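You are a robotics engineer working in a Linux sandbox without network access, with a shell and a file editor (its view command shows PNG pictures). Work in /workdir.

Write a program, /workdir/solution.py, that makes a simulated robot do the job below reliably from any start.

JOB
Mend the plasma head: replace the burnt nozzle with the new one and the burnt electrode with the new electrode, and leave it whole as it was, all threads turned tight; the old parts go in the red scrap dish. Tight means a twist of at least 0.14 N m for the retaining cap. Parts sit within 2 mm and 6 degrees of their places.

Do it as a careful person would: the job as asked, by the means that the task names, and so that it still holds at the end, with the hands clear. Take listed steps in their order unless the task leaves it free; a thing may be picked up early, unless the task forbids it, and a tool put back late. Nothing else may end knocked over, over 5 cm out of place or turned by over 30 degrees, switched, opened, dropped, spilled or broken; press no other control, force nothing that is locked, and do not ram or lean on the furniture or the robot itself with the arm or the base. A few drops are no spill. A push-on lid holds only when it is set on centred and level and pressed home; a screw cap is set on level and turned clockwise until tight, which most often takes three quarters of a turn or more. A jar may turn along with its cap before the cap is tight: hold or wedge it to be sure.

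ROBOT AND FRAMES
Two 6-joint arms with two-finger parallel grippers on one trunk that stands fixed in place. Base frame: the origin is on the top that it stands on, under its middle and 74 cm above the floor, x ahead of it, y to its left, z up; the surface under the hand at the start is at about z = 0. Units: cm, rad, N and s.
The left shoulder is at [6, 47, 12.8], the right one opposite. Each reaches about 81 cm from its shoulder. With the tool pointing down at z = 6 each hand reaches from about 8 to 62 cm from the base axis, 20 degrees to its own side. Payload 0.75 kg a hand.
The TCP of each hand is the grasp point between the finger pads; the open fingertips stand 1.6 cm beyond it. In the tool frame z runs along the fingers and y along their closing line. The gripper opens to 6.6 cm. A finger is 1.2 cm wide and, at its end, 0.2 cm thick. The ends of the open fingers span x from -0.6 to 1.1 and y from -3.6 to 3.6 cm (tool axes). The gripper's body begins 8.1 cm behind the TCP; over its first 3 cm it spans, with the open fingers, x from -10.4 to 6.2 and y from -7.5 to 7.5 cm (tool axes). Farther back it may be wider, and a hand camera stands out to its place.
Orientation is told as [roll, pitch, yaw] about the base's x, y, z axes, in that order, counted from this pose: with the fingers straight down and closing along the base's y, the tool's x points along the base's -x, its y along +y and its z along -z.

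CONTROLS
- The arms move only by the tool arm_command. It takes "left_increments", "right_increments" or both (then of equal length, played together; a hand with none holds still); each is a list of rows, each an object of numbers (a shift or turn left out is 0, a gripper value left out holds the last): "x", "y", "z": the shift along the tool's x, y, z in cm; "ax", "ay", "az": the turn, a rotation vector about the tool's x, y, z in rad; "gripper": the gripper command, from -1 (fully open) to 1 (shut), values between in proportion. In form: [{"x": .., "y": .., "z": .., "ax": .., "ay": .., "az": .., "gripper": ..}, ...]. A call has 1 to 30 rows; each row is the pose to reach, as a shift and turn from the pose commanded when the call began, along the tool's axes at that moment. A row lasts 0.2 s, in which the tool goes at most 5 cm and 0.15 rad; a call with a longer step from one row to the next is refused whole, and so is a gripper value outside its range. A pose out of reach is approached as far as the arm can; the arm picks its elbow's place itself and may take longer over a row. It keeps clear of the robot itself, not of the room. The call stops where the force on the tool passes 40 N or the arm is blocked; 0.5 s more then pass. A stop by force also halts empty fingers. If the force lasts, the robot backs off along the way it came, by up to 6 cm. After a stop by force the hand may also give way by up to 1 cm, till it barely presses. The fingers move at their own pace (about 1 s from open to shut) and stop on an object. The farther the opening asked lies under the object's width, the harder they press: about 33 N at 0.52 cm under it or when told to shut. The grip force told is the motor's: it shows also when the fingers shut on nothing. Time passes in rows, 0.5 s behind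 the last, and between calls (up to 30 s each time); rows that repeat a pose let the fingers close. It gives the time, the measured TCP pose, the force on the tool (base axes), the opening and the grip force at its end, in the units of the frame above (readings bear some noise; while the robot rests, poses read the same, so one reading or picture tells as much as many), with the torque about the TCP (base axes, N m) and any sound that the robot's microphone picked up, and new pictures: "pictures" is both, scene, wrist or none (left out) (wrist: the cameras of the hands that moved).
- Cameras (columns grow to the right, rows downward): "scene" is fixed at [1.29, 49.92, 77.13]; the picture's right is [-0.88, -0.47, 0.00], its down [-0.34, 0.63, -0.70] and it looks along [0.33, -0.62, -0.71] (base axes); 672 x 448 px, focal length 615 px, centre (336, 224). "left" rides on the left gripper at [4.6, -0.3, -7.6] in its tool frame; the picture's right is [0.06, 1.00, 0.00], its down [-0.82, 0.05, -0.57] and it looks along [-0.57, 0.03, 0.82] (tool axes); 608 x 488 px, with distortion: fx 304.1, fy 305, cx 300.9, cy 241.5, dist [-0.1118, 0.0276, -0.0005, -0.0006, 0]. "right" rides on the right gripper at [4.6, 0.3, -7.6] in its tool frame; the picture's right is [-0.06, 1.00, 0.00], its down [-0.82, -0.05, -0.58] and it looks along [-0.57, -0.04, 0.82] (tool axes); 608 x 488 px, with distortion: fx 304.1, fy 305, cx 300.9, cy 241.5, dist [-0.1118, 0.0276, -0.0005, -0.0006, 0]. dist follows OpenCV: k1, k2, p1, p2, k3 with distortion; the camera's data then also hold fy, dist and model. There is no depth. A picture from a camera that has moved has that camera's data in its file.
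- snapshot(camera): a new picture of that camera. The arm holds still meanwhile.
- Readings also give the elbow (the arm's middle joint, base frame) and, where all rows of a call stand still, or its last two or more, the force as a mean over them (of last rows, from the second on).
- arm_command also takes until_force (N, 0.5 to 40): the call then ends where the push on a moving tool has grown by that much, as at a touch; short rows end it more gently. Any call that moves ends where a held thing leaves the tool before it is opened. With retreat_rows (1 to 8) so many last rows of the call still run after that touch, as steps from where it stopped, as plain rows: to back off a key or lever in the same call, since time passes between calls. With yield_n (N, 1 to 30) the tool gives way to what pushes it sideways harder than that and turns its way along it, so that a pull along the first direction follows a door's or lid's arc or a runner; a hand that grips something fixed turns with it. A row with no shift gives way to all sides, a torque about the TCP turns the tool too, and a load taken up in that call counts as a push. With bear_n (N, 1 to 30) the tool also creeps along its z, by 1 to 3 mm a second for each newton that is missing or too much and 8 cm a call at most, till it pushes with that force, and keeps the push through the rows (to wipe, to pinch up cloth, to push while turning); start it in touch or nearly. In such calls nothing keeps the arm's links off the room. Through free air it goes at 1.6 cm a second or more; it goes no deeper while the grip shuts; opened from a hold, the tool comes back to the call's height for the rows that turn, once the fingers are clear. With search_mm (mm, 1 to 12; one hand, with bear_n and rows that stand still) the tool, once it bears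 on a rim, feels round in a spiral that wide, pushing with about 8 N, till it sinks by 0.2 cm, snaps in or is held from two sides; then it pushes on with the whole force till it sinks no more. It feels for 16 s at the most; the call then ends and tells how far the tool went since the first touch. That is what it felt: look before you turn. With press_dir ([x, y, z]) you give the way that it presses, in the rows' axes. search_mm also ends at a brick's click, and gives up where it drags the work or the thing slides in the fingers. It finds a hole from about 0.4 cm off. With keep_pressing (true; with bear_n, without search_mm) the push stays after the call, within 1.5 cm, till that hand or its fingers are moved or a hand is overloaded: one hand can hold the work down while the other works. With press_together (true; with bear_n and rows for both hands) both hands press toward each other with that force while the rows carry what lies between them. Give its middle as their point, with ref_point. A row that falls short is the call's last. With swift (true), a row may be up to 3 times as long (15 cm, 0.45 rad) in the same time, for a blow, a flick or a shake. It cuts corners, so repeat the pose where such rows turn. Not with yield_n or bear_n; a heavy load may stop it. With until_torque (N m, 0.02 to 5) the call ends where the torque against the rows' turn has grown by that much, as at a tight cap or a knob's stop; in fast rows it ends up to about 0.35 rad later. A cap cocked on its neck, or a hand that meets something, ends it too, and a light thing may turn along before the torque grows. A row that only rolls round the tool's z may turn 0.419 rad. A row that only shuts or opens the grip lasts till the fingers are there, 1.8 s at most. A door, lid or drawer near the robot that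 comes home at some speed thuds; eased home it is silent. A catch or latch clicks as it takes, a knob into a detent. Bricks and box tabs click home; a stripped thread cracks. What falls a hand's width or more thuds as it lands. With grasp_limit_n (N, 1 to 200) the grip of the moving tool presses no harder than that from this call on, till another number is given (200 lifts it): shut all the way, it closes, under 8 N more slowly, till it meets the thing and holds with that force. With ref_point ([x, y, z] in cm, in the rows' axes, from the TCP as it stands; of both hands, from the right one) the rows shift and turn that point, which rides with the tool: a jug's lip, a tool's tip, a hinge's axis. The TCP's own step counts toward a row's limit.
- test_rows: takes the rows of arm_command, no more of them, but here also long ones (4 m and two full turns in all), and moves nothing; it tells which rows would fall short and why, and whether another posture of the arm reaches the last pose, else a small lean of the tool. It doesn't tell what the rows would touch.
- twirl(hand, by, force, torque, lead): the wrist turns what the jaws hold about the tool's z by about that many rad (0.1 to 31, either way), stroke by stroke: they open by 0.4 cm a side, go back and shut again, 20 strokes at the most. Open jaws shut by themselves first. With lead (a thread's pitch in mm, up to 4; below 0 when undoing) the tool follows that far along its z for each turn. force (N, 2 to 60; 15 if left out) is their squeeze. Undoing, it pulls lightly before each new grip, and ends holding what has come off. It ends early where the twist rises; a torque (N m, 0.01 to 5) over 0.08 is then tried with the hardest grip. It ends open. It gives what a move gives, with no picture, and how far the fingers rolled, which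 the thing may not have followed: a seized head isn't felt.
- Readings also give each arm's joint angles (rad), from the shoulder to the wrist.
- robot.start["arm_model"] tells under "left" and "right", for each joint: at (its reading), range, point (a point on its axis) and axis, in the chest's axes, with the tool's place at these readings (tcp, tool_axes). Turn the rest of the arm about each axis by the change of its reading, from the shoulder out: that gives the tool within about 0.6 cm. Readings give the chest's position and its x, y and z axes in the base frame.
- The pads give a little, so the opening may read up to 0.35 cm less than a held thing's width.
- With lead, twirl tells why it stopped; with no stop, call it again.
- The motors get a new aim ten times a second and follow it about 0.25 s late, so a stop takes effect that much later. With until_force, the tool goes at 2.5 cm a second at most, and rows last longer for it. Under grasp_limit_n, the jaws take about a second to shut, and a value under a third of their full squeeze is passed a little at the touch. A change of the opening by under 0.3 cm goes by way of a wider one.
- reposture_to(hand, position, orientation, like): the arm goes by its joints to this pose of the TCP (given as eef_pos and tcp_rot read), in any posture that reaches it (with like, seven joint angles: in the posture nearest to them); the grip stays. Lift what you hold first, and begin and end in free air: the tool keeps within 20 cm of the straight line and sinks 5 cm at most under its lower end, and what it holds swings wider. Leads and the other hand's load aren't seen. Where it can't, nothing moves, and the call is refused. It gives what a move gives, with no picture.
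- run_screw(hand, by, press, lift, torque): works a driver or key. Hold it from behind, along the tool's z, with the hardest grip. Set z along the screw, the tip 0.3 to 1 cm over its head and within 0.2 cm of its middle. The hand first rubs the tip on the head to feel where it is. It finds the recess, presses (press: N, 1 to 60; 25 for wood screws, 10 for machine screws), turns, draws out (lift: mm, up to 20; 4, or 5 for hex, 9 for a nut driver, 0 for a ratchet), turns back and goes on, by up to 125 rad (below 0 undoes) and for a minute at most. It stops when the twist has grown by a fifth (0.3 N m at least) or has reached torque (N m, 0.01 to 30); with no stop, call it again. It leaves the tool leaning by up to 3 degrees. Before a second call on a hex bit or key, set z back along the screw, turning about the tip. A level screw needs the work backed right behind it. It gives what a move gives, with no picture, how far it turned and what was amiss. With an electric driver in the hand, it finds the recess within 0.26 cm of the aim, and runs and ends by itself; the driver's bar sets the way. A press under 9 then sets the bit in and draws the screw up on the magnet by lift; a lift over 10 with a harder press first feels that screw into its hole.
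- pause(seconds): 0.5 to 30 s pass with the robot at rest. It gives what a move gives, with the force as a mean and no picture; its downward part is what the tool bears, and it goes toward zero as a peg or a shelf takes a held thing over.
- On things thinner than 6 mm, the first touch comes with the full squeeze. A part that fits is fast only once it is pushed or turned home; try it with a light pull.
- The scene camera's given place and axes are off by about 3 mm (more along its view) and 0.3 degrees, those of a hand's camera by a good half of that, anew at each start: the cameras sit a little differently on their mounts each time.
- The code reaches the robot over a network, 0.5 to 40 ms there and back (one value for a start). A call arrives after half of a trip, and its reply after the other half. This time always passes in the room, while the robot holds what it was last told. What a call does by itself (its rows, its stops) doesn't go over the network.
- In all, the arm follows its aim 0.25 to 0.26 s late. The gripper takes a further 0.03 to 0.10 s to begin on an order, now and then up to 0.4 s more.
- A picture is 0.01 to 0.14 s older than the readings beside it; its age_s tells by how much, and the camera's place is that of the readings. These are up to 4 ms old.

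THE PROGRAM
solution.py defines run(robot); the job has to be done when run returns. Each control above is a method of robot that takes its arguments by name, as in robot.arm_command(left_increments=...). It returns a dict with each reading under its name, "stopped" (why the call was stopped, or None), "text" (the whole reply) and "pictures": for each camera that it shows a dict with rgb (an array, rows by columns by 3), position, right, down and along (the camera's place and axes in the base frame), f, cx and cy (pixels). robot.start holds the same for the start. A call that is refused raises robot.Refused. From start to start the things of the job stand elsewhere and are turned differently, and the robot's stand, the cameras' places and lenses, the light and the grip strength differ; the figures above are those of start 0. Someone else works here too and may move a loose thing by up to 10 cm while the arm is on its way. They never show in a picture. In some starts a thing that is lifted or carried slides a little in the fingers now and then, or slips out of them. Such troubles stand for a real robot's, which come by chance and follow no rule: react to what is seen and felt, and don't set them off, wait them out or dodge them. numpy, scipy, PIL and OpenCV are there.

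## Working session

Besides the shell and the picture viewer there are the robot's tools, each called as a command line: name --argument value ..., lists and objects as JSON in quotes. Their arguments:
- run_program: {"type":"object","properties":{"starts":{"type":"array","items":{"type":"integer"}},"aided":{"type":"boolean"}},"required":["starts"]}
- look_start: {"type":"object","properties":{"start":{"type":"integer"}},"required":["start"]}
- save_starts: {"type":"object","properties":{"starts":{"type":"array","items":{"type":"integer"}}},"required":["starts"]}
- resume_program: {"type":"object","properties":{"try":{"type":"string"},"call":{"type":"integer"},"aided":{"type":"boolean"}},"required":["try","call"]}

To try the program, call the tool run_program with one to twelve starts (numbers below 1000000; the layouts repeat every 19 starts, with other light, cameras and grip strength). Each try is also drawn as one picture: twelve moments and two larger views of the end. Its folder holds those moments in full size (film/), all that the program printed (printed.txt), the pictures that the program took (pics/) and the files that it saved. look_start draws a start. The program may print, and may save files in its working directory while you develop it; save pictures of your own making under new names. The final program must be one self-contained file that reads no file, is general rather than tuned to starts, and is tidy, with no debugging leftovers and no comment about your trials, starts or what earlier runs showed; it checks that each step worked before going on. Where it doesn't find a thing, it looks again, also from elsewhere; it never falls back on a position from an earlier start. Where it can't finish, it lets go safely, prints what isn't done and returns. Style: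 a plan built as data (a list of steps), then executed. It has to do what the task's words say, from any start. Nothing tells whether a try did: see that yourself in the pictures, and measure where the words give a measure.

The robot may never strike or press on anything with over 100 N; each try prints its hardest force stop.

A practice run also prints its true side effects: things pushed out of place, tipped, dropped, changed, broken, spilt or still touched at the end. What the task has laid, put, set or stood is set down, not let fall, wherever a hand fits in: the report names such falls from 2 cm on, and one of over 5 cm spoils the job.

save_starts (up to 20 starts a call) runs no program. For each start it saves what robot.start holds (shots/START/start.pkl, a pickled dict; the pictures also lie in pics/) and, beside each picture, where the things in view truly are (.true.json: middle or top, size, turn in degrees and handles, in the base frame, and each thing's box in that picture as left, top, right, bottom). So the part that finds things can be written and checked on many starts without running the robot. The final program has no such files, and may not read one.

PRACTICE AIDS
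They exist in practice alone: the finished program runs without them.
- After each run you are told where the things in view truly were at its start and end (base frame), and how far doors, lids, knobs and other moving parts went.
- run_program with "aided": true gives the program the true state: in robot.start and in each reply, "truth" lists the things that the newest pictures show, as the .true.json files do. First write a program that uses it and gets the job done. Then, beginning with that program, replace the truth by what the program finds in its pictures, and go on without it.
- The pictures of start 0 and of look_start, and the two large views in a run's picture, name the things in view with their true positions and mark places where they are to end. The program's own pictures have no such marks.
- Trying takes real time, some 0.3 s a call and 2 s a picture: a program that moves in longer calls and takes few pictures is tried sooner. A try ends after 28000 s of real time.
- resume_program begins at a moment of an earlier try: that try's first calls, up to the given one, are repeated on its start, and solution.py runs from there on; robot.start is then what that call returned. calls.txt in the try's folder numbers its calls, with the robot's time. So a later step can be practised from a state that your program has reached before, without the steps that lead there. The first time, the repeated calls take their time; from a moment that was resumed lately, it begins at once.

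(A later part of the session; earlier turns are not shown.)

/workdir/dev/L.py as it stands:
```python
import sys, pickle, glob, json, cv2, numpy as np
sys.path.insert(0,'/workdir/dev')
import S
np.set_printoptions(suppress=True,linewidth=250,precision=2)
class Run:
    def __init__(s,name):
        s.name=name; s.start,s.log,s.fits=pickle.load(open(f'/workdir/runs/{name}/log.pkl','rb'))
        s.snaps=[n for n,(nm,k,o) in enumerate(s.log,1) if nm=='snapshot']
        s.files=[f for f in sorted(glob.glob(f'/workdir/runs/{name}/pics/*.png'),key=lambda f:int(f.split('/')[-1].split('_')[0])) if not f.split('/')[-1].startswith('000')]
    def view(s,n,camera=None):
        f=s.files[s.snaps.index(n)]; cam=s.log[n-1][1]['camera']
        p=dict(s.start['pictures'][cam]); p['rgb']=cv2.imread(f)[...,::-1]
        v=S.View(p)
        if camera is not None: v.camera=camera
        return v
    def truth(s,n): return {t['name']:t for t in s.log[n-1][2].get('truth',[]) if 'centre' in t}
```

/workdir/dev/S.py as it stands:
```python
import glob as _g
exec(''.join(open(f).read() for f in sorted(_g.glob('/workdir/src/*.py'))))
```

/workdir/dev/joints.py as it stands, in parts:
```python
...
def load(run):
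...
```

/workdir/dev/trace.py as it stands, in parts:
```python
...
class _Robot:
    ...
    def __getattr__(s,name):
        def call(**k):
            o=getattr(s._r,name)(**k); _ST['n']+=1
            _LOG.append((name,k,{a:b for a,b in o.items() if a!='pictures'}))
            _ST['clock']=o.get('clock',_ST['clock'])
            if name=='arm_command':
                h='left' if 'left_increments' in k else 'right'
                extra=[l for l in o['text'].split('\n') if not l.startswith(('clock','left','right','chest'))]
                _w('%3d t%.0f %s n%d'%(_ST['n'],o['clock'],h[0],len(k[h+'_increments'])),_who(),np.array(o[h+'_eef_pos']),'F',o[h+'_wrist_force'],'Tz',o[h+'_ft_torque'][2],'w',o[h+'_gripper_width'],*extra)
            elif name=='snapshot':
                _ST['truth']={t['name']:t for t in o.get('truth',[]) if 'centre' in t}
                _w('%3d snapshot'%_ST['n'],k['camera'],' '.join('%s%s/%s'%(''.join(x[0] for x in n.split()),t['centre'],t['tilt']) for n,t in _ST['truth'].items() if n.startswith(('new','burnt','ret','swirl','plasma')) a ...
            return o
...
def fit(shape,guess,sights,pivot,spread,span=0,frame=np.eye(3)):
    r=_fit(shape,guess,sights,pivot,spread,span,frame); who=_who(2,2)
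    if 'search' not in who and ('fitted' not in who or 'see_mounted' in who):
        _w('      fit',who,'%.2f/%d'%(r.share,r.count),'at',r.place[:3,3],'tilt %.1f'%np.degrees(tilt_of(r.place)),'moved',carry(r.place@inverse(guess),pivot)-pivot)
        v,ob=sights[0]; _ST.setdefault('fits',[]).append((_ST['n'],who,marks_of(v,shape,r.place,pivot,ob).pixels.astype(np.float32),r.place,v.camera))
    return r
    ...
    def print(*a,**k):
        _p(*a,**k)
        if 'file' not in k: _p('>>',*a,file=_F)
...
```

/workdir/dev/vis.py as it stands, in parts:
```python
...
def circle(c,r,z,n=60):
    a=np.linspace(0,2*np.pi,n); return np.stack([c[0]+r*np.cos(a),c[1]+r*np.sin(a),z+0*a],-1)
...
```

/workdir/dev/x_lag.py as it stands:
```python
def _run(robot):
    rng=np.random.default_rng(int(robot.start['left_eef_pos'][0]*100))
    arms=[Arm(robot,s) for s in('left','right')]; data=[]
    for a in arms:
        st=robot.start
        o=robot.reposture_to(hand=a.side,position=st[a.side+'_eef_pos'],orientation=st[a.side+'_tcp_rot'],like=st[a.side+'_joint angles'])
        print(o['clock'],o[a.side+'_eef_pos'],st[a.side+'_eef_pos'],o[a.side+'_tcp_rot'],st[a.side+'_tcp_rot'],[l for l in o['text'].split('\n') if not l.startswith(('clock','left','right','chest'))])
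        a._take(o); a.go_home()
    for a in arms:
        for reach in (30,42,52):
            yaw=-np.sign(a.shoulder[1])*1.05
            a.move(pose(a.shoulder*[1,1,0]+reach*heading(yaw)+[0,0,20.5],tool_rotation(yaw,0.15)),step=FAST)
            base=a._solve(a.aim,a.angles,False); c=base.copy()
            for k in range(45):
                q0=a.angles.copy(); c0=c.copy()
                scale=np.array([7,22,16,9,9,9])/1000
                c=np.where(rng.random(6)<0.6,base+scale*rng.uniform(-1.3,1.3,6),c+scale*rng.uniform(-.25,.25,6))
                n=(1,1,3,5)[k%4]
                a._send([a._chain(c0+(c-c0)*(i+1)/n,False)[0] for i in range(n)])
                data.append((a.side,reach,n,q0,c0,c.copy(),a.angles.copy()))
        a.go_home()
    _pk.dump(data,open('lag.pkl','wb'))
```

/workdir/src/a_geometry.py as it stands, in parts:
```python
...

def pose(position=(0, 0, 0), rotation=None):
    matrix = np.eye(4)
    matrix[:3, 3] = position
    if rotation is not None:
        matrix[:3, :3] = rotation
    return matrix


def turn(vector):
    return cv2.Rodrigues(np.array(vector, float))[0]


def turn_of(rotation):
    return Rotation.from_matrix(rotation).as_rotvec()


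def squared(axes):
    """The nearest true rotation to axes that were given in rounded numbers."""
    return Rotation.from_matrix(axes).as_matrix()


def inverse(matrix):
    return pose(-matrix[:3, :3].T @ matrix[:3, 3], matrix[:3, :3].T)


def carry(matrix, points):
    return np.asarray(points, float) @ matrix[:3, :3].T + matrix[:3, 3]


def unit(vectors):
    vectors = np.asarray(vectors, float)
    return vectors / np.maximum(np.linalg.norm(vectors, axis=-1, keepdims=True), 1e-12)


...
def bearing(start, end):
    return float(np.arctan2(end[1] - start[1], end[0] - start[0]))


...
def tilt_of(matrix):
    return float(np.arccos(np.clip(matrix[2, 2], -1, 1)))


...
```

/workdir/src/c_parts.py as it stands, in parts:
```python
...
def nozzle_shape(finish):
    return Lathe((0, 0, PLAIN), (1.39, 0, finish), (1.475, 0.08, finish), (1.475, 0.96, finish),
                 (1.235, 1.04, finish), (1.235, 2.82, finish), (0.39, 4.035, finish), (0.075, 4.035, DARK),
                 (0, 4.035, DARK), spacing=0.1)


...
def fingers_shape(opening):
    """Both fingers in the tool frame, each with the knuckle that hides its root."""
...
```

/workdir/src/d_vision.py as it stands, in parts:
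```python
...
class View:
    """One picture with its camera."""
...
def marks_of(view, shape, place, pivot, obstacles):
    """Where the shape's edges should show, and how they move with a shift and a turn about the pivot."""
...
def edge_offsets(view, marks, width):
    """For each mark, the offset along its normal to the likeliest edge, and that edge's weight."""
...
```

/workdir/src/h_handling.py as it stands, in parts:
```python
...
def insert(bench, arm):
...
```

View /workdir/view/p.png

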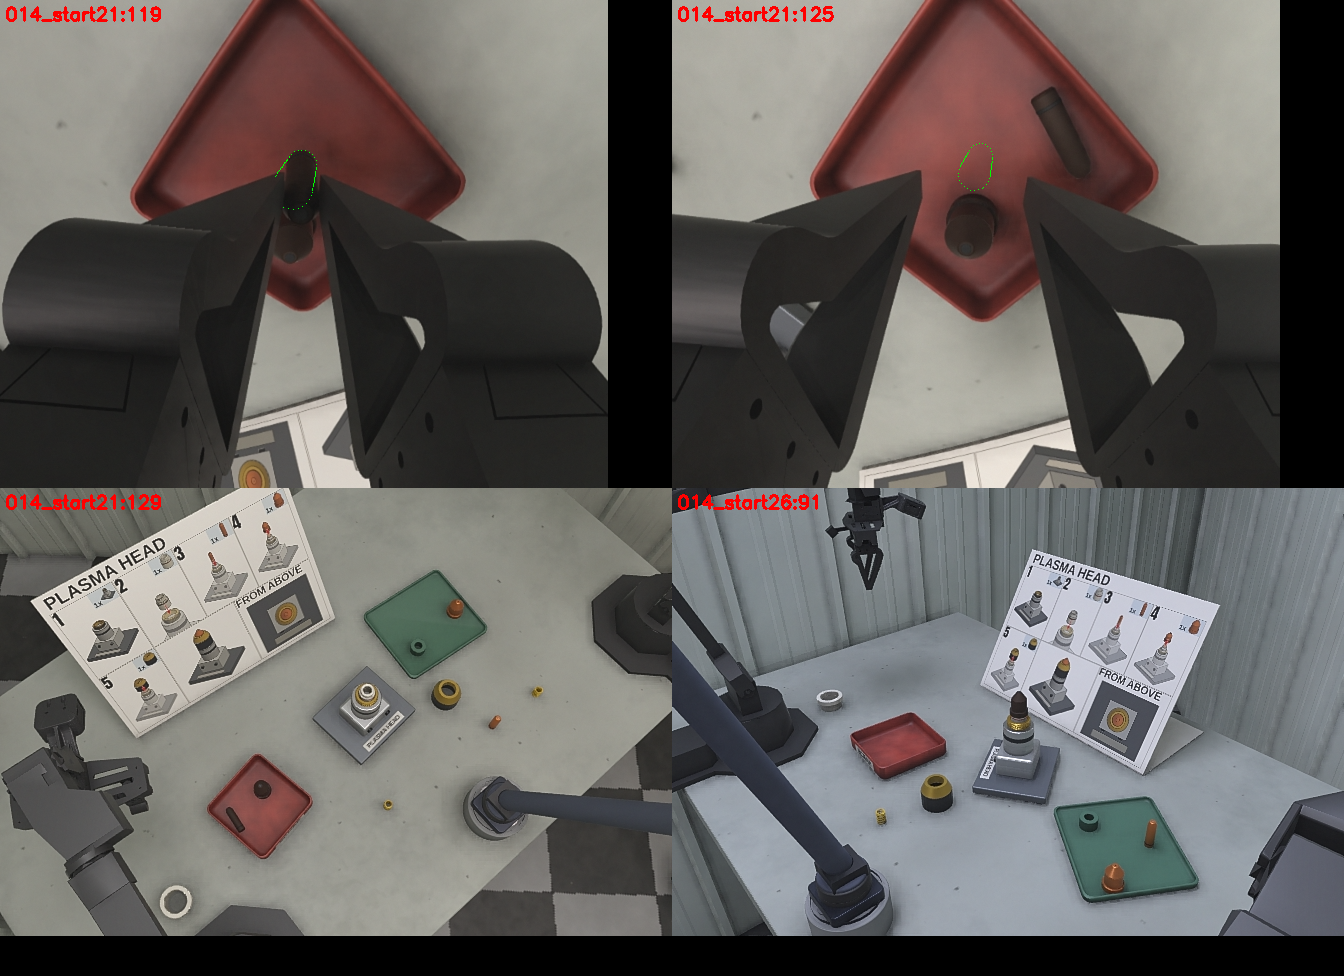

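```bash
cd /workdir && show(){ grep -v "move<settle\|      mounted" runs/014_start$1/trace.txt | sed -n "/$2/,/$3/p" | cut -c1-190 | sed -e 's/ F \[[^]]*\] Tz [-0-9.]*//' | head -$4; echo ------; }; show 10 "== put the cap on" "XXX" 24 | tail -16; show 13 "== put the cap on" XXX 34 | tail -25;  show 28 "== put the cap on" XXX 14; show 13 "== put the new electrode" "does not go in" 300 | grep "held\|snapshot" | head -60
```

```text
268 t317 r n4 move<lift<pick_up<fit_part [17.96 -6.8   2.76] w 4.86
269 t319 r n6 move<lift<pick_up<fit_part [17.97 -6.76  4.91] w 4.86
270 t321 r n15 move<travel<bring<fit_part [18.02 -6.72 21.24] w 1.06 stopped in row 9 (right hand): the held thing left the tool; the commanded pose is now the meas
>> Trying to put the cap on: the retaining cap has slipped out of the fingers.
271 t322 r n3 release<withdraw<recover<carry_out [17.87 -6.74 21.27] w 3.09
272 t324 r n4 move<withdraw<recover<carry_out [17.68 -6.91 25.63] w 3.09
274 t328 r n16 move<travel<go_home<locate [ 32.   -45.11  25.64] w 6.59
275 snapshot scene rc[30.1,-10.5,2.4]/90
276 t331 l n11 move<travel<locate<find_again [30.13 21.95 25.61] w 6.56
277 snapshot left 
278 t334 l n11 move<travel<go_home<locate [32.09 44.89 25.8 ] w 6.56
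279 t336 r n11 move<travel<locate<find_again [ 30.02 -21.95  25.58] w 6.59
280 snapshot right 
281 t339 r n11 move<travel<go_home<locate [ 31.99 -44.89  25.86] w 6.59
282 t342 l n12 move<travel<locate<find_again [16.11 21.74 25.72] w 6.56
------
402 t527 l n5 move<lift<pick_up<fit_part [25.33 12.56  5.35] w 4.82
403 t530 l n15 move<travel<bring<fit_part [39.6   7.4  20.08] w 4.77
404 snapshot left rc[39.2,7.5,19.8]/0
      fit see_head<insert 0.48/118 at [39.19  8.01 -0.05] tilt 1.9 moved [ 0.05 -0.35 -0.07]
      fit see_head<insert 0.51/120 at [39.18  8.03 -0.06] tilt 2.1 moved [ 0.01 -0.03 -0.01]
      held True 0.60/284 foot-head [ 0.12  0.38 17.73] tilt 2.3 slid [ 0.01 -0.04  1.39] ERR [-0.09  0.36  0.13] 0 0.7s
406 snapshot left rc[39.2,7.1,18.8]/3
      fit see_head<watch 0.56/121 at [39.32  7.36  0.02] tilt 0.2 moved [ 0.02 -0.01  0.02]
      held True 0.61/284 foot-head [ 0.11  0.11 16.78] tilt 0.2 slid [ 0.01 -0.04  1.39] ERR [-0.09  0.41  0.18] 3 0.8s
408 snapshot left rc[39.2,7.1,16.6]/3
      fit see_head<watch 0.48/100 at [39.26  7.42 -0.01] tilt 0.1 moved [-0.04  0.1  -0.01]
      held True 0.60/284 foot-head [ 0.14 -0.   14.55] tilt 0.1 slid [ 0.01 -0.04  1.39] ERR [-0.07  0.3   0.15] 3 0.7s
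411 snapshot left rc[39.1,7.1,15.5]/3
      fit see_head<watch 0.39/76 at [39.28  7.41 -0.01] tilt 0.1 moved [-0.02  0.04 -0.01]
412 snapshot left 
      fit see_head<see_head 0.40/98 at [39.28  7.31 -0.29] tilt 0.7 moved [-0.04  0.12 -0.29]
      fit see_head<see_head 0.40/82 at [39.27  7.32 -0.27] tilt 0.7 moved [ 0.02 -0.01  0.03]
>> Trying to put the cap on: the plasma head is not where it was.
413 t542 l n5 move<withdraw<recover<carry_out [39.56  7.21 19.71] w 4.77
414 t545 l n16 move<travel<go_home<locate [32.02 45.1  25.68] w 4.77
415 snapshot scene rc[31.6,45.1,25.3]/3
== put the cap on
416 t550 l n15 move<travel<bring<fit_part [39.73  8.46 20.23] w 4.77
417 snapshot left rc[39.3,8.6,19.9]/3
------
== put the cap on
193 t245 r n17 move<travel<go_home<make_way [ 32.08 -45.    25.7 ] w 6.6
194 t250 l n19 move<travel<approach<pick_up [22.04 12.46  9.5 ] w 6.53
195 snapshot left rc[17.9,19.0,2.2]/0
>> Trying to put the cap on: the retaining cap is not where it was.
196 t251 l n3 release<withdraw<recover<carry_out [22.03 12.48  9.48] w 6.53
197 t252 l n4 move<withdraw<recover<carry_out [22.13 12.42 13.5 ] w 6.53
198 t256 l n18 move<travel<go_home<locate [31.96 44.93 26.42] w 6.53
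199 snapshot scene rc[16.4,21.0,2.2]/0
== put the cap on
200 t261 l n18 move<travel<approach<pick_up [17.1  20.6   9.83] w 6.53
201 snapshot left 
      fit see_loose<sight 0.72/241 at [15.75 20.77 -0.19] tilt 0.3 moved [ 0.  0. -0.]
203 snapshot left 
------
200 snapshot right 
202 snapshot right 
204 snapshot right 
206 snapshot right 
208 snapshot right 
214 snapshot right ne[37.3,5.0,17.1]/1
      held True 0.75/197 foot-head [-1.61 -2.36 14.83] tilt 2.5 slid [-0.14 -0.04  2.91] ERR [0.11 0.13 0.03] 1 0.6s
217 snapshot right ne[38.9,7.2,16.2]/2
      held True 0.76/197 foot-head [-0.04 -0.08 13.87] tilt 0.8 slid [-0.18 -0.06  2.93] ERR [ 0.07  0.15 -0.03] 2 0.5s
222 snapshot right ne[38.7,7.2,15.5]/3
      held True 0.77/196 foot-head [-0.16  0.01 13.13] tilt 0.5 slid [-0.2  -0.06  2.94] ERR [ 0.16  0.23 -0.07] 3 0.5s
227 snapshot right ne[38.8,7.2,15.6]/3
      held True 0.76/197 foot-head [-0.13  0.03 13.14] tilt 0.3 slid [-0.22 -0.07  2.95] ERR [ 0.08  0.24 -0.16] 3 0.5s
229 snapshot right ne[38.8,7.2,15.5]/3
      held True 0.76/199 foot-head [-0.14  0.   13.08] tilt 0.2 slid [-0.22 -0.07  2.95] ERR [ 0.06  0.21 -0.12] 3 0.5s
232 snapshot right ne[38.8,7.1,15.5]/3
      held True 0.76/198 foot-head [-0.11 -0.04 13.07] tilt 0.3 slid [-0.23 -0.08  2.95] ERR [ 0.1   0.27 -0.13] 3 0.5s
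237 snapshot right ne[38.7,7.2,15.8]/4
      held True 0.76/196 foot-head [-0.14 -0.02 13.34] tilt 0.0 slid [-0.24 -0.08  2.96] ERR [ 0.16  0.18 -0.16] 4 0.5s
239 snapshot right ne[38.8,7.2,15.1]/0
      held True 0.75/194 foot-head [-0.16 -0.1  12.71] tilt 2.6 slid [-0.17 -0.05  2.89] ERR [ 0.1   0.19 -0.1 ] 0 0.5s
241 snapshot right ne[38.7,7.1,15.1]/3
      held True 0.74/194 foot-head [-0.17 -0.08 12.74] tilt 0.4 slid [-0.18 -0.05  2.89] ERR [ 0.15  0.23 -0.06] 3 0.5s
243 snapshot right sr[39.1,7.4,11.4]/0 ne[38.7,7.0,15.4]/3
      held True 0.77/196 foot-head [-0.21 -0.21 12.98] tilt 1.1 slid [-0.21 -0.06  2.9 ] ERR [ 0.12  0.22 -0.12] 3 0.5s
245 snapshot right ne[38.8,7.1,15.6]/4
      held True 0.76/195 foot-head [-0.13 -0.08 13.23] tilt 0.7 slid [-0.23 -0.07  2.91] ERR [ 0.09  0.24 -0.07] 4 0.5s
247 snapshot right ne[38.7,7.1,15.6]/4
      held True 0.71/194 foot-head [-0.17 -0.07 13.19] tilt 1.0 slid [-0.27 -0.09  2.91] ERR [ 0.15  0.27 -0.11] 4 0.5s
249 snapshot right ne[38.7,7.1,15.6]/5
      held True 0.71/195 foot-head [-0.14 -0.05 13.18] tilt 0.8 slid [-0.3  -0.1   2.92] ERR [ 0.18  0.27 -0.12] 5 0.5s
253 snapshot right ne[38.7,7.1,15.4]/5
      held True 0.70/194 foot-head [-0.12 -0.05 13.02] tilt 0.7 slid [-0.33 -0.11  2.92] ERR [ 0.2   0.27 -0.08] 5 0.5s
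257 snapshot right ne[38.6,7.1,15.6]/6
      held True 0.71/192 foot-head [-0.2  -0.03 13.17] tilt 0.2 slid [-0.34 -0.11  2.92] ERR [ 0.21  0.28 -0.13] 6 0.5s
259 snapshot right sr[39.1,7.5,11.4]/0 ne[38.7,7.3,15.1]/2
      held True 0.65/193 foot-head [-0.21 -0.02 12.76] tilt 2.6 slid [-0.21 -0.06  2.81] ERR [ 0.15  0.17 -0.05] 2 0.6s
261 snapshot right ne[38.7,7.2,15.1]/4
      held True 0.65/195 foot-head [-0.17 -0.05 12.82] tilt 0.8 slid [-0.19 -0.06  2.78] ERR [0.14 0.18 0.02] 4 0.5s
263 snapshot right sr[39.1,7.4,11.4]/0 ne[38.6,7.1,15.5]/4
      held True 0.64/193 foot-head [-0.26 -0.19 13.16] tilt 1.5 slid [-0.22 -0.07  2.78] ERR [ 0.16  0.16 -0.04] 4 0.5s
265 snapshot right ne[38.7,7.2,15.5]/5
      held True 0.66/192 foot-head [-0.18 -0.02 13.23] tilt 0.5 slid [-0.24 -0.07  2.79] ERR [0.13 0.2  0.03] 5 0.5s
267 snapshot right ne[38.7,7.2,15.5]/6
      held True 0.64/192 foot-head [-0.16 -0.02 13.18] tilt 0.4 slid [-0.25 -0.08  2.79] ERR [ 0.15  0.2  -0.02] 6 0.5s
269 snapshot right 
      held True 0.65/191 foot-head [-0.14 -0.01 13.14] tilt 0.4 slid [-0.27 -0.08  2.79] ERR [ 0.17  0.21 -0.06] 6 0.5s
271 snapshot right 
      held True 0.64/191 foot-head [-0.14 -0.03 13.19] tilt 0.6 slid [-0.27 -0.08  2.79] ERR [ 0.17  0.19 -0.01] 6 0.5s
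273 snapshot right ne[38.7,7.1,15.5]/7
      held True 0.64/191 foot-head [-0.13 -0.01 13.22] tilt 0.4 slid [-0.28 -0.09  2.78] ERR [0.18 0.3  0.02] 7 0.5s
275 snapshot right sr[39.0,7.3,11.5]/5 ne[38.7,7.1,14.4]/7
      held True 0.64/142 foot-head [-0.15 -0.15 12.11] tilt 0.5 slid [-0.21 -0.06  2.78] ERR [0.13 0.15 0.01] 7 0.5s
277 snapshot right sr[39.0,7.5,11.4]/0 ne[38.9,7.3,14.0]/7
      held True 0.55/119 foot-head [ 0.02  0.2  11.7 ] tilt 1.6 slid [-0.23 -0.07  2.78] ERR [ 0.09  0.25 -0.  ] 7 0.5s
279 snapshot right sr[39.0,7.3,11.5]/6 ne[38.8,7.1,13.5]/6
      held True 0.55/137 foot-head [-0.39 -0.61 11.28] tilt 15.3 slid [-0.3  -0.1   2.71] ERR [0.11 0.21 0.  ] 6 0.5s
281 snapshot right sr[39.0,7.4,11.4]/0 ne[38.7,7.0,15.4]/6
      held True 0.65/191 foot-head [-0.17 -0.16 13.1 ] tilt 0.8 slid [-0.32 -0.1   2.8 ] ERR [ 0.13  0.28 -0.  ] 6 0.5s
286 snapshot right ne[38.6,7.1,15.4]/7
```

```bash
cd /workdir && sed -n '/^217 snap/,/^239 snap/p' runs/014_start13/trace.txt | cut -c1-190; python3 dev/fits.py 014_start13 f13 222 237 277 404 408 411
```

```text
217 snapshot right ne[38.9,7.2,16.2]/2
      fit see_head<watch 0.89/177 at [39.11  7.13  0.08] tilt 0.0 moved [-0.01  0.04  0.08]
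      held True 0.76/197 foot-head [-0.04 -0.08 13.87] tilt 0.8 slid [-0.18 -0.06  2.93] ERR [ 0.07  0.15 -0.03] 2 0.5s
218 t344 r n1 move<settle<line_up<insert [38.87  6.57 17.09] F [11.7, 19.2, 4.0] Tz 0.01 w 1.19
219 t345 r n1 move<settle<line_up<insert [38.88  6.63 17.14] F [0.5, 1.3, -5.6] Tz 0.04 w 1.19
220 t346 r n1 move<settle<line_up<insert [38.87  6.64 17.19] F [5.4, 7.8, -0.3] Tz 0.01 w 1.19
221 t346 r n1 move<settle<line_up<insert [38.78  6.66 17.26] F [3.2, 4.1, -3.2] Tz -0.01 w 1.19
222 snapshot right ne[38.7,7.2,15.5]/3
      fit see_head<watch 0.89/185 at [39.12  7.14  0.  ] tilt 0.0 moved [ 0.02 -0.    0.  ]
      held True 0.77/196 foot-head [-0.16  0.01 13.13] tilt 0.5 slid [-0.2  -0.06  2.94] ERR [ 0.16  0.23 -0.07] 3 0.5s
223 t348 r n1 move<settle<line_up<insert [38.78  6.57 17.2 ] F [11.0, 18.3, 3.7] Tz 0.0 w 1.19
224 t348 r n1 move<settle<line_up<insert [38.88  6.68 17.39] F [11.2, 18.5, 3.2] Tz 0.04 w 1.19
225 t349 r n1 move<settle<line_up<insert [38.84  6.57 17.18] F [-9.1, -13.9, -6.1] Tz 0.0 w 1.19
226 t350 r n1 move<settle<line_up<insert [38.78  6.68 17.28] F [5.9, 8.8, -1.8] Tz -0.01 w 1.19
227 snapshot right ne[38.8,7.2,15.6]/3
      fit see_head<watch 0.87/181 at [39.12  7.15  0.02] tilt 0.1 moved [0.   0.01 0.02]
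      held True 0.76/197 foot-head [-0.13  0.03 13.14] tilt 0.3 slid [-0.22 -0.07  2.95] ERR [ 0.08  0.24 -0.16] 3 0.5s
228 t351 r n1 move<settle<line_up<insert [38.83  6.63 17.19] F [8.9, 13.8, 0.3] Tz -0.04 w 1.19
229 snapshot right ne[38.8,7.2,15.5]/3
      fit see_head<watch 0.88/183 at [39.13  7.11 -0.02] tilt 0.1 moved [ 0.01 -0.01 -0.02]
      held True 0.76/199 foot-head [-0.14  0.   13.08] tilt 0.2 slid [-0.22 -0.07  2.95] ERR [ 0.06  0.21 -0.12] 3 0.5s
230 t352 r n1 move<settle<line_up<insert [38.88  6.58 17.19] F [-3.1, -3.8, -4.1] Tz -0.05 w 1.19
231 t353 r n1 move<settle<line_up<insert [38.83  6.57 17.19] F [9.4, 14.8, 0.6] Tz 0.02 w 1.19
232 snapshot right ne[38.8,7.1,15.5]/3
      fit see_head<watch 0.91/188 at [39.1   7.14  0.01] tilt 0.0 moved [-0.03  0.01  0.01]
      held True 0.76/198 foot-head [-0.11 -0.04 13.07] tilt 0.3 slid [-0.23 -0.08  2.95] ERR [ 0.1   0.27 -0.13] 3 0.5s
233 t355 r n1 move<settle<line_up<insert [38.89  6.59 17.24] F [-3.1, -5.2, -5.3] Tz 0.02 w 1.19
234 t355 r n1 move<settle<line_up<insert [38.73  6.54 17.21] F [12.1, 17.9, 3.2] Tz 0.05 w 1.19
235 t356 r n1 move<settle<line_up<insert [38.72  6.56 17.31] F [-0.4, 1.1, -4.4] Tz 0.0 w 1.19
236 t357 r n1 move<settle<line_up<insert [38.77  6.58 17.44] F [0.5, 1.3, -4.9] Tz -0.01 w 1.19
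237 snapshot right ne[38.7,7.2,15.8]/4
      fit see_head<watch 0.89/178 at [39.11  7.13 -0.01] tilt 0.0 moved [ 0.01 -0.01 -0.01]
      held True 0.76/196 foot-head [-0.14 -0.02 13.34] tilt 0.0 slid [-0.24 -0.08  2.96] ERR [ 0.16  0.18 -0.16] 4 0.5s
238 t359 r n5 move<push_home<insert<fit_part [38.85  6.68 16.78] F [3.4, 6.6, 9.9] Tz -0.01 w 1.19
239 snapshot right ne[38.8,7.2,15.1]/0
```

View /workdir/view/f13.png

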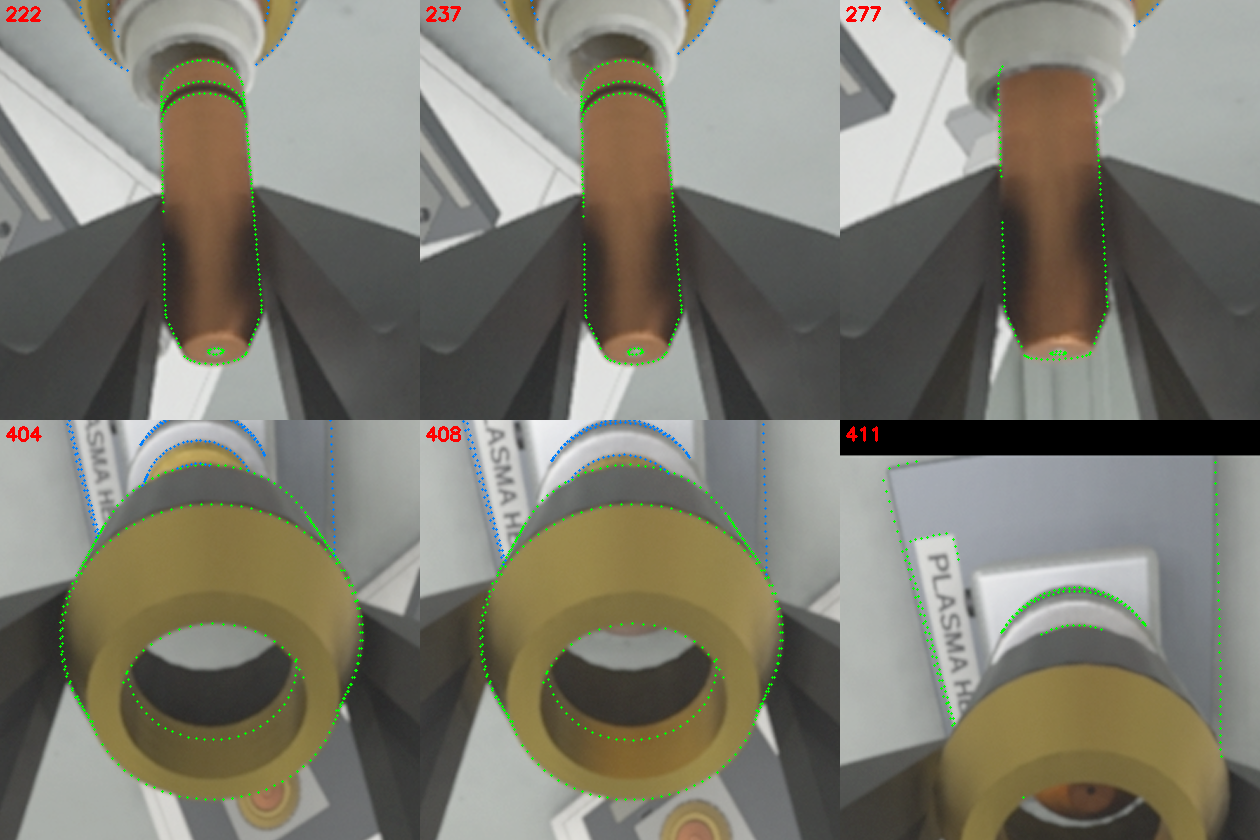

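```bash
cd /workdir && cat > /tmp/d.py <<'E'
import sys; sys.path.insert(0,'/workdir/dev')
from L import *
from scipy.spatial.transform import Rotation
for name in sys.argv[1:]:
    r=Run(name); last={}; out=[]
    def tool(o,h): return S.pose(o[h+'_eef_pos'],Rotation.from_euler('xyz',o[h+'_tcp_rot']).as_matrix()@S.TOOL_DOWN)
    mount={h:S.inverse(tool(r.start,h))@S.View(r.start['pictures'][h]).camera for h in('left','right')}
    for n,(nm,k,o) in enumerate(r.log,1):
        if nm=='snapshot':
            h=k['camera']
            if h=='scene' or h not in last: continue
            j=json.load(open(r.files[r.snaps.index(n)].replace('.png','.json')))
            cam=S.pose(j['position'],S.squared(np.array([j['right'],j['down'],j['along']]).T))
            t=cam@S.inverse(mount[h]); d=t[:3,3]-last[h][:3,3]; a=S.turn_of(t[:3,:3]@last[h][:3,:3].T)
            out.append(np.r_[n,d*10,a*1000])
        else:
            for h in('left','right'): last[h]=tool(o,h)
    out=np.array(out); print(name,'rms',np.sqrt((out[:,1:]**2).mean(0)))
    if name.endswith('13'): print(out[(out[:,0]>210)&(out[:,0]<260)])
E
python3 /tmp/d.py 014_start13 014_start24 014_start27; cat runs/014_start13/pics/246_*.json | head -c 700
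```

```text
014_start13 rms [1.03 0.49 0.33 1.33 1.06 1.36]
[[214.    -1.33  -0.36   0.11  -0.92  -0.09   1.55]
 [217.    -1.47  -0.24   0.52   0.85   0.14   1.97]
 [222.    -1.07  -0.03   0.19   0.97   0.98   2.34]
 [227.    -1.05  -0.25   0.39  -0.58   1.45   2.61]
 [229.    -1.63  -0.29   0.48  -1.2    0.36   2.03]
 [232.    -1.58  -0.07   0.43  -0.21   0.84   2.96]
 [237.    -1.47  -0.28   0.58  -0.33  -0.54   1.43]
 [239.    -1.58  -0.33   0.15  -0.03   0.56   1.47]
 [241.    -1.38  -0.24   0.37  -0.77  -0.23   2.34]
 [243.    -1.16  -0.25   0.47   0.61  -0.85   1.23]
 [245.    -1.71  -0.25   0.49   0.62   0.04   2.42]
 [247.    -1.42  -0.28   0.5    0.54  -0.71   1.48]
 [249.    -1.54  -0.38   0.44  -0.98  -0.02   1.7 ]
 [253.    -1.64  -0.11   0.37  -0.25  -0.04   1.39]
 [257.    -1.7   -0.24   0.29   0.32  -0.55   1.27]
 [259.    -1.53  -0.23   0.27  -0.03  -0.13   2.33]]
014_start24 rms [0.59 0.71 0.25 1.46 1.91 1.28]
014_start27 rms [0.66 0.49 0.23 1.04 1.35 1.08]cat: 'runs/014_start13/pics/246_*.json': No such file or directory
```

```bash
cd /workdir && cat > /tmp/d.py <<'E'
import sys; sys.path.insert(0,'/workdir/dev')
from L import *
from scipy.spatial.transform import Rotation
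for name in sys.argv[1:]:
    r=Run(name); last={}; out={'left':[],'right':[]}
    def tool(o,h): return S.pose(o[h+'_eef_pos'],Rotation.from_euler('xyz',o[h+'_tcp_rot']).as_matrix()@S.TOOL_DOWN)
    m0={h:S.inverse(tool(r.start,h))@S.View(r.start['pictures'][h]).camera for h in('left','right')}
    for n,(nm,k,o) in enumerate(r.log,1):
        if nm=='snapshot':
            h=k['camera']
            if h=='scene' or h not in last: continue
            j=json.load(open(r.files[r.snaps.index(n)].replace('.png','.json')))
            cam=S.pose(j['position'],S.squared(np.array([j['right'],j['down'],j['along']]).T))
            m=S.inverse(last[h])@cam
            out[h].append(np.r_[n,m[:3,3]*10,S.turn_of(m[:3,:3]@m0[h][:3,:3].T)*1000])
        else:
            for h in('left','right'): last[h]=tool(o,h)
    for h in out:
        o=np.array(out[h]); print(name,h,'start',m0[h][:3,3]*10,'mean',o[:,1:].mean(0),'sd',o[:,1:].std(0))
print(j)
E
python3 /tmp/d.py 014_start13 014_start24 014_start27 014_start22 014_start10
```

```text
014_start13 left start [ 45.93  -3.38 -76.33] mean [ 45.95  -2.59 -76.56  -1.19   1.07   0.46] sd [0.34 0.22 0.18 0.6  0.96 0.68]
014_start13 right start [ 47.22   2.29 -75.09] mean [ 47.68   3.19 -75.91  -1.1    0.14  -1.62] sd [0.17 0.28 0.37 0.77 0.66 0.5 ]
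014_start24 left start [ 46.83  -3.23 -76.31] mean [ 46.3   -3.08 -76.44  -0.09   0.81   1.18] sd [0.19 0.5  0.22 1.21 0.83 0.67]
014_start24 right start [ 47.17   3.61 -75.41] mean [ 46.41   3.59 -75.14   2.19  -0.25  -1.16] sd [0.22 0.57 0.16 0.63 1.1  0.88]
014_start27 left start [ 46.03  -3.05 -76.32] mean [ 45.97  -2.82 -76.26  -1.34  -1.14   0.95] sd [0.23 0.12 0.22 0.85 0.67 0.52]
014_start27 right start [ 47.1    2.57 -75.43] mean [ 46.93   3.07 -75.56  -1.26  -0.31  -0.31] sd [0.45 0.4  0.21 0.62 0.66 1.06]
014_start22 left start [ 45.99  -2.55 -76.81] mean [ 46.39  -2.39 -76.57   0.77  -0.07   0.97] sd [0.19 0.45 0.18 0.67 0.6  0.87]
014_start22 right start [ 46.33   1.78 -74.9 ] mean [ 47.27   1.87 -75.56  -1.62   0.52   0.88] sd [0.29 0.19 0.24 0.8  0.64 0.58]
014_start10 left start [ 46.53  -2.17 -76.71] mean [ 46.86  -2.36 -76.53   1.18  -2.09   1.07] sd [0.18 0.15 0.11 0.52 0.57 0.6 ]
014_start10 right start [ 45.48   2.5  -75.1 ] mean [ 46.16   2.   -75.28  -2.5    0.02   0.68] sd [0.23 0.58 0.13 0.97 1.03 0.59]
{'position': [14.12, 24.76, 33.93], 'right': [0.8598, 0.51, 0.025], 'down': [0.444, -0.7709, 0.4567], 'along': [0.2521, -0.3816, -0.8893], 'f': 304.1, 'cx': 300.9, 'cy': 241.5, 'fy': 305.0, 'dist': [-0.1118, 0.0276, -0.0005, -0.0006, 0], 'model': 'radial', 'age_s': 0.03}
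```

```bash
cd /workdir && cat dev/S.py && cat > /tmp/d.py <<'E'
import sys; sys.path.insert(0,'/workdir/dev')
from L import *
r=Run('014_start13'); n=404
F=[f for f in r.fits if f[0]==n]; prev=[f for f in r.fits if f[0]<n and f[1].startswith('see_head')][-1]
held=F[-1]; v=r.view(n,F[0][4])
mount=S.inverse(held[5])@held[4]; tool=F[0][4]@S.inverse(mount); grip=held[6]
head=S.pose(prev[3][:3,3]*[1,1,0],S.turn(S.bearing((0,0),prev[3][:2,0])*S.UP))
ob=[(S.fingers_shape(held[7]),tool),(S.CAP,tool@grip),(S.nozzle_shape(S.COPPER),head@S.pose(11.9*S.UP)),(S.SWIRL_RING,head)]
im=cv2.imread(r.files[r.snaps.index(n)]); tiles=[]
for spread in ([.2]*3+[.012,.012,.04],[.3]*3+[.03]*3):
    f=S.fit(S.HEAD,head,[(v,ob)],tool[:3,3],spread); print(f.share,f.count,f.place[:3,3],np.degrees(S.tilt_of(f.place)))
    m=S.marks_of(v,S.HEAD,f.place,head[:3,3],ob); off,w=S.edge_offsets(v,m,1)
    t=cv2.resize(im[:260,170:430],None,fx=3,fy=3,interpolation=cv2.INTER_CUBIC)
    for p,o,ww in zip(m.pixels,off,w): cv2.circle(t,tuple(np.round((p-[170,0])*3+1).astype(int)),1,(0,255,0) if abs(o)<1 and ww>.15 else (0,0,255),-1)
    tiles.append(t)
cv2.imwrite('view/p.png',np.hstack(tiles))
E
python3 /tmp/d.py
```

```text
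import glob as _g
exec(''.join(open(f).read() for f in sorted(_g.glob('/workdir/src/*.py'))))
0.52 117 [39.3   7.67  0.11] 0.05947554431172512
0.5133928571428571 115 [39.3   7.68  0.14] 0.08733893694442763
```

View /workdir/view/p.png

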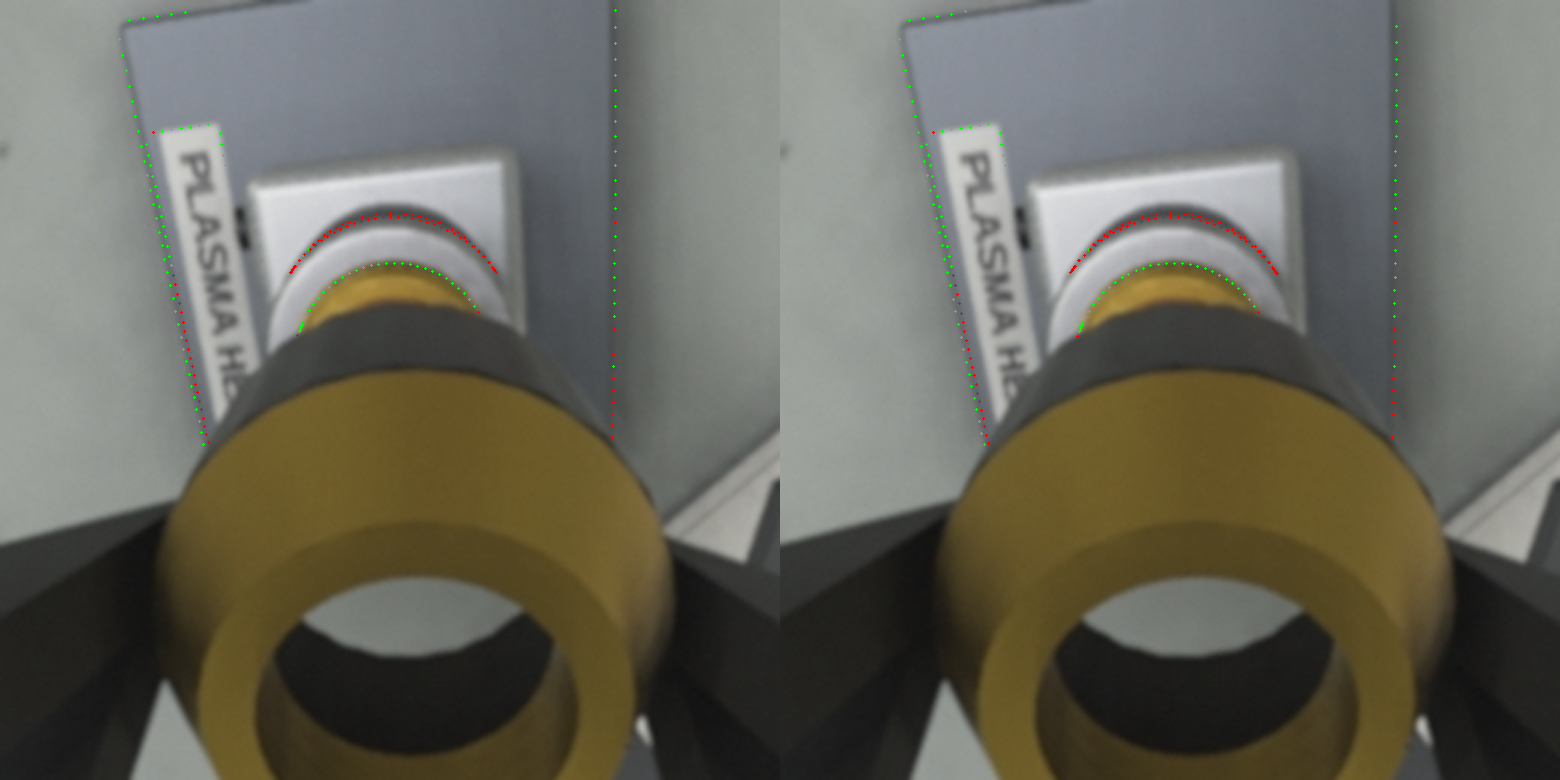

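```bash
cd /workdir && cat > dev/errs.py <<'E'
import sys; sys.path.insert(0,'/workdir/dev')
from L import *
for name in sys.argv[1:]:
    r=Run(name); rows={}
    for f in r.fits:
        if not f[1].startswith('see_held<watch'): continue
        n,_,_,place,cam,tool,g0,opening,head=f; T=r.truth(n)
        pn,h=('new electrode',4.6) if opening<2 else ('new nozzle',4.035) if opening<3.5 else ('retaining cap',4.4)
        if pn not in T or 'plasma head' not in T: continue
        top={'new electrode':12.95,'new nozzle':12.95,'retaining cap':13.0}[pn]
        if place[2,3]<top or place[2,3]>top+1.5: continue
        e=S.carry(place,h/2*S.UP)-head[:3,3]-np.array(T[pn]['centre'])+np.array(T['plasma head']['centre'])*[1,1,0]
        fw=S.unit(-tool[:3,0]*[1,1,0]); side=np.cross(S.UP,fw)
        rows.setdefault(pn,[]).append([np.arccos(-tool[2,2]),e@fw*10,e@side*10,e[2]*10,T[pn]['tilt']])
    print(name.ljust(12),*['| %s n%2d lean %.1f fw %4.1f sd %4.1f z %4.1f t %.0f'%(pn.split()[1][:3],len(v),*np.mean(v[:6],0)) for pn,v in rows.items()])
E
python3 dev/errs.py $(cd runs; ls -d 013_* 014_*); for r in runs/013_*; do python3 - $r <<'E'
import pickle,sys
s,log,f=pickle.load(open(sys.argv[1]+'/log.pkl','rb'))
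print(sys.argv[1],[(t['name'][6:9],t['tilt']) for t in log[-1][2]['truth'] if t['name'].startswith('burnt') and 'centre' in t],end='; ')
E
done
```

```text
013_start1   | ele n 3 lean 0.5 fw  1.9 sd -0.5 z -0.5 t 3 | noz n 5 lean 0.5 fw  0.5 sd -0.5 z -0.1 t 0 | cap n 1 lean 0.0 fw  0.5 sd  0.2 z  0.4 t 1
013_start10  | ele n 2 lean 0.1 fw  1.7 sd -0.3 z -2.3 t 0 | noz n 2 lean 0.0 fw  1.2 sd -0.0 z -1.9 t 1
013_start11  | ele n 7 lean 0.0 fw  1.2 sd -0.2 z -3.2 t 1 | noz n 2 lean 0.1 fw  1.1 sd -0.0 z -1.3 t 1 | cap n 4 lean 0.1 fw -0.2 sd -0.1 z  0.2 t 0
013_start13  | ele n 7 lean 0.5 fw  2.3 sd -0.1 z -1.6 t 3 | noz n 4 lean 0.0 fw  0.3 sd -0.4 z -1.2 t 0
013_start14  | ele n 2 lean 0.0 fw  2.1 sd -0.2 z -3.8 t 2 | noz n 2 lean 0.5 fw -0.0 sd  0.2 z -0.2 t 0 | cap n 5 lean 0.0 fw  0.2 sd  0.7 z  0.0 t 0
013_start15 
013_start16  | ele n 6 lean 0.4 fw  2.1 sd  0.1 z -1.6 t 2 | noz n 5 lean 0.0 fw  0.6 sd -0.4 z -1.2 t 0 | cap n 2 lean 0.0 fw  0.2 sd -0.7 z -0.4 t 0
013_start17  | ele n 4 lean 0.1 fw  2.2 sd -0.6 z -3.2 t 2 | noz n 8 lean 0.2 fw  1.2 sd -0.5 z -0.8 t 2 | cap n 5 lean 0.1 fw  0.2 sd -0.4 z  0.2 t 0
013_start18  | ele n 6 lean 0.2 fw  2.7 sd  0.7 z -3.3 t 3 | noz n 4 lean 0.2 fw  1.1 sd  0.3 z -0.8 t 0 | cap n 1 lean 0.0 fw -0.7 sd  0.4 z -0.0 t 0
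013_start19  | ele n 2 lean 0.0 fw  1.4 sd -0.4 z -4.4 t 2 | noz n 2 lean 0.0 fw  0.7 sd -0.4 z -1.1 t 0 | cap n 1 lean 0.0 fw -0.0 sd -1.1 z  1.0 t 1
013_start20  | ele n 2 lean 0.5 fw  1.9 sd -0.2 z  0.7 t 2 | noz n 1 lean 0.5 fw -0.1 sd -0.4 z -0.4 t 0 | cap n 2 lean 0.0 fw -0.2 sd  0.4 z  0.4 t 0
013_start4  
014_start10  | ele n 4 lean 0.1 fw  2.3 sd  0.0 z -3.2 t 2 | noz n 4 lean 0.0 fw  0.8 sd -0.2 z -1.8 t 0
014_start13  | ele n27 lean 0.6 fw  2.4 sd  0.2 z -1.1 t 3 | noz n 5 lean 0.0 fw  0.0 sd -0.5 z -0.7 t 0
014_start15 
014_start21 
014_start22  | ele n 6 lean 0.5 fw  2.1 sd -0.3 z -0.9 t 2 | noz n 2 lean 0.0 fw  0.8 sd  0.5 z -1.7 t 1 | cap n 1 lean 0.0 fw  0.1 sd  0.5 z -0.3 t 0
014_start23  | ele n 6 lean 0.5 fw  1.9 sd  0.3 z -0.6 t 2 | noz n 9 lean 0.6 fw  0.1 sd  0.4 z  0.2 t 2 | cap n 2 lean 0.0 fw -0.6 sd  0.4 z  0.1 t 1
014_start24  | ele n 2 lean 0.1 fw  1.4 sd  0.1 z -2.8 t 2 | noz n 5 lean 0.1 fw  0.4 sd  0.4 z -1.2 t 1 | cap n 2 lean 0.1 fw -0.6 sd  0.4 z  0.3 t 0
014_start25  | ele n 2 lean 0.1 fw  1.4 sd -0.5 z -2.6 t 1 | noz n 4 lean 0.7 fw  0.2 sd  0.1 z -0.1 t 1 | cap n 1 lean 0.0 fw -0.5 sd -0.1 z  0.6 t 0
014_start26 
014_start27  | ele n 2 lean 0.1 fw  1.7 sd  0.0 z -2.1 t 1 | noz n 6 lean 0.1 fw  0.6 sd -0.0 z -0.8 t 1 | cap n 2 lean 0.1 fw  0.2 sd -0.4 z  0.8 t 0
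014_start28  | ele n 4 lean 0.0 fw  2.2 sd  0.1 z -4.3 t 2 | noz n 2 lean 0.0 fw  0.5 sd -0.2 z -1.4 t 0 | cap n 1 lean 0.0 fw  0.3 sd  1.1 z  0.2 t 1
014_start4   | ele n 4 lean 0.5 fw  1.7 sd  0.5 z -0.4 t 2 | noz n 3 lean 0.6 fw  0.6 sd  0.4 z  0.3 t 1 | cap n 1 lean 0.0 fw -0.7 sd  0.4 z -0.1 t 1
runs/013_start1 [('noz', 0), ('ele', 0)]; runs/013_start10 [('noz', 0), ('ele', 0)]; runs/013_start11 [('noz', 0), ('ele', 0)]; runs/013_start13 [('noz', 0), ('ele', 0)]; runs/013_start14 [('noz', 0), ('ele', 0)]; runs/013_start15 [('noz', 0)]; runs/013_start16 [('noz', 0), ('ele', 0)]; runs/013_start17 [('noz', 0), ('ele', 0)]; runs/013_start18 [('noz', 0), ('ele', 0)]; runs/013_start19 [('noz', 0), ('ele', 0)]; runs/013_start20 [('noz', 0), ('ele', 0)]; runs/013_start4 [('noz', 0)]; 
```

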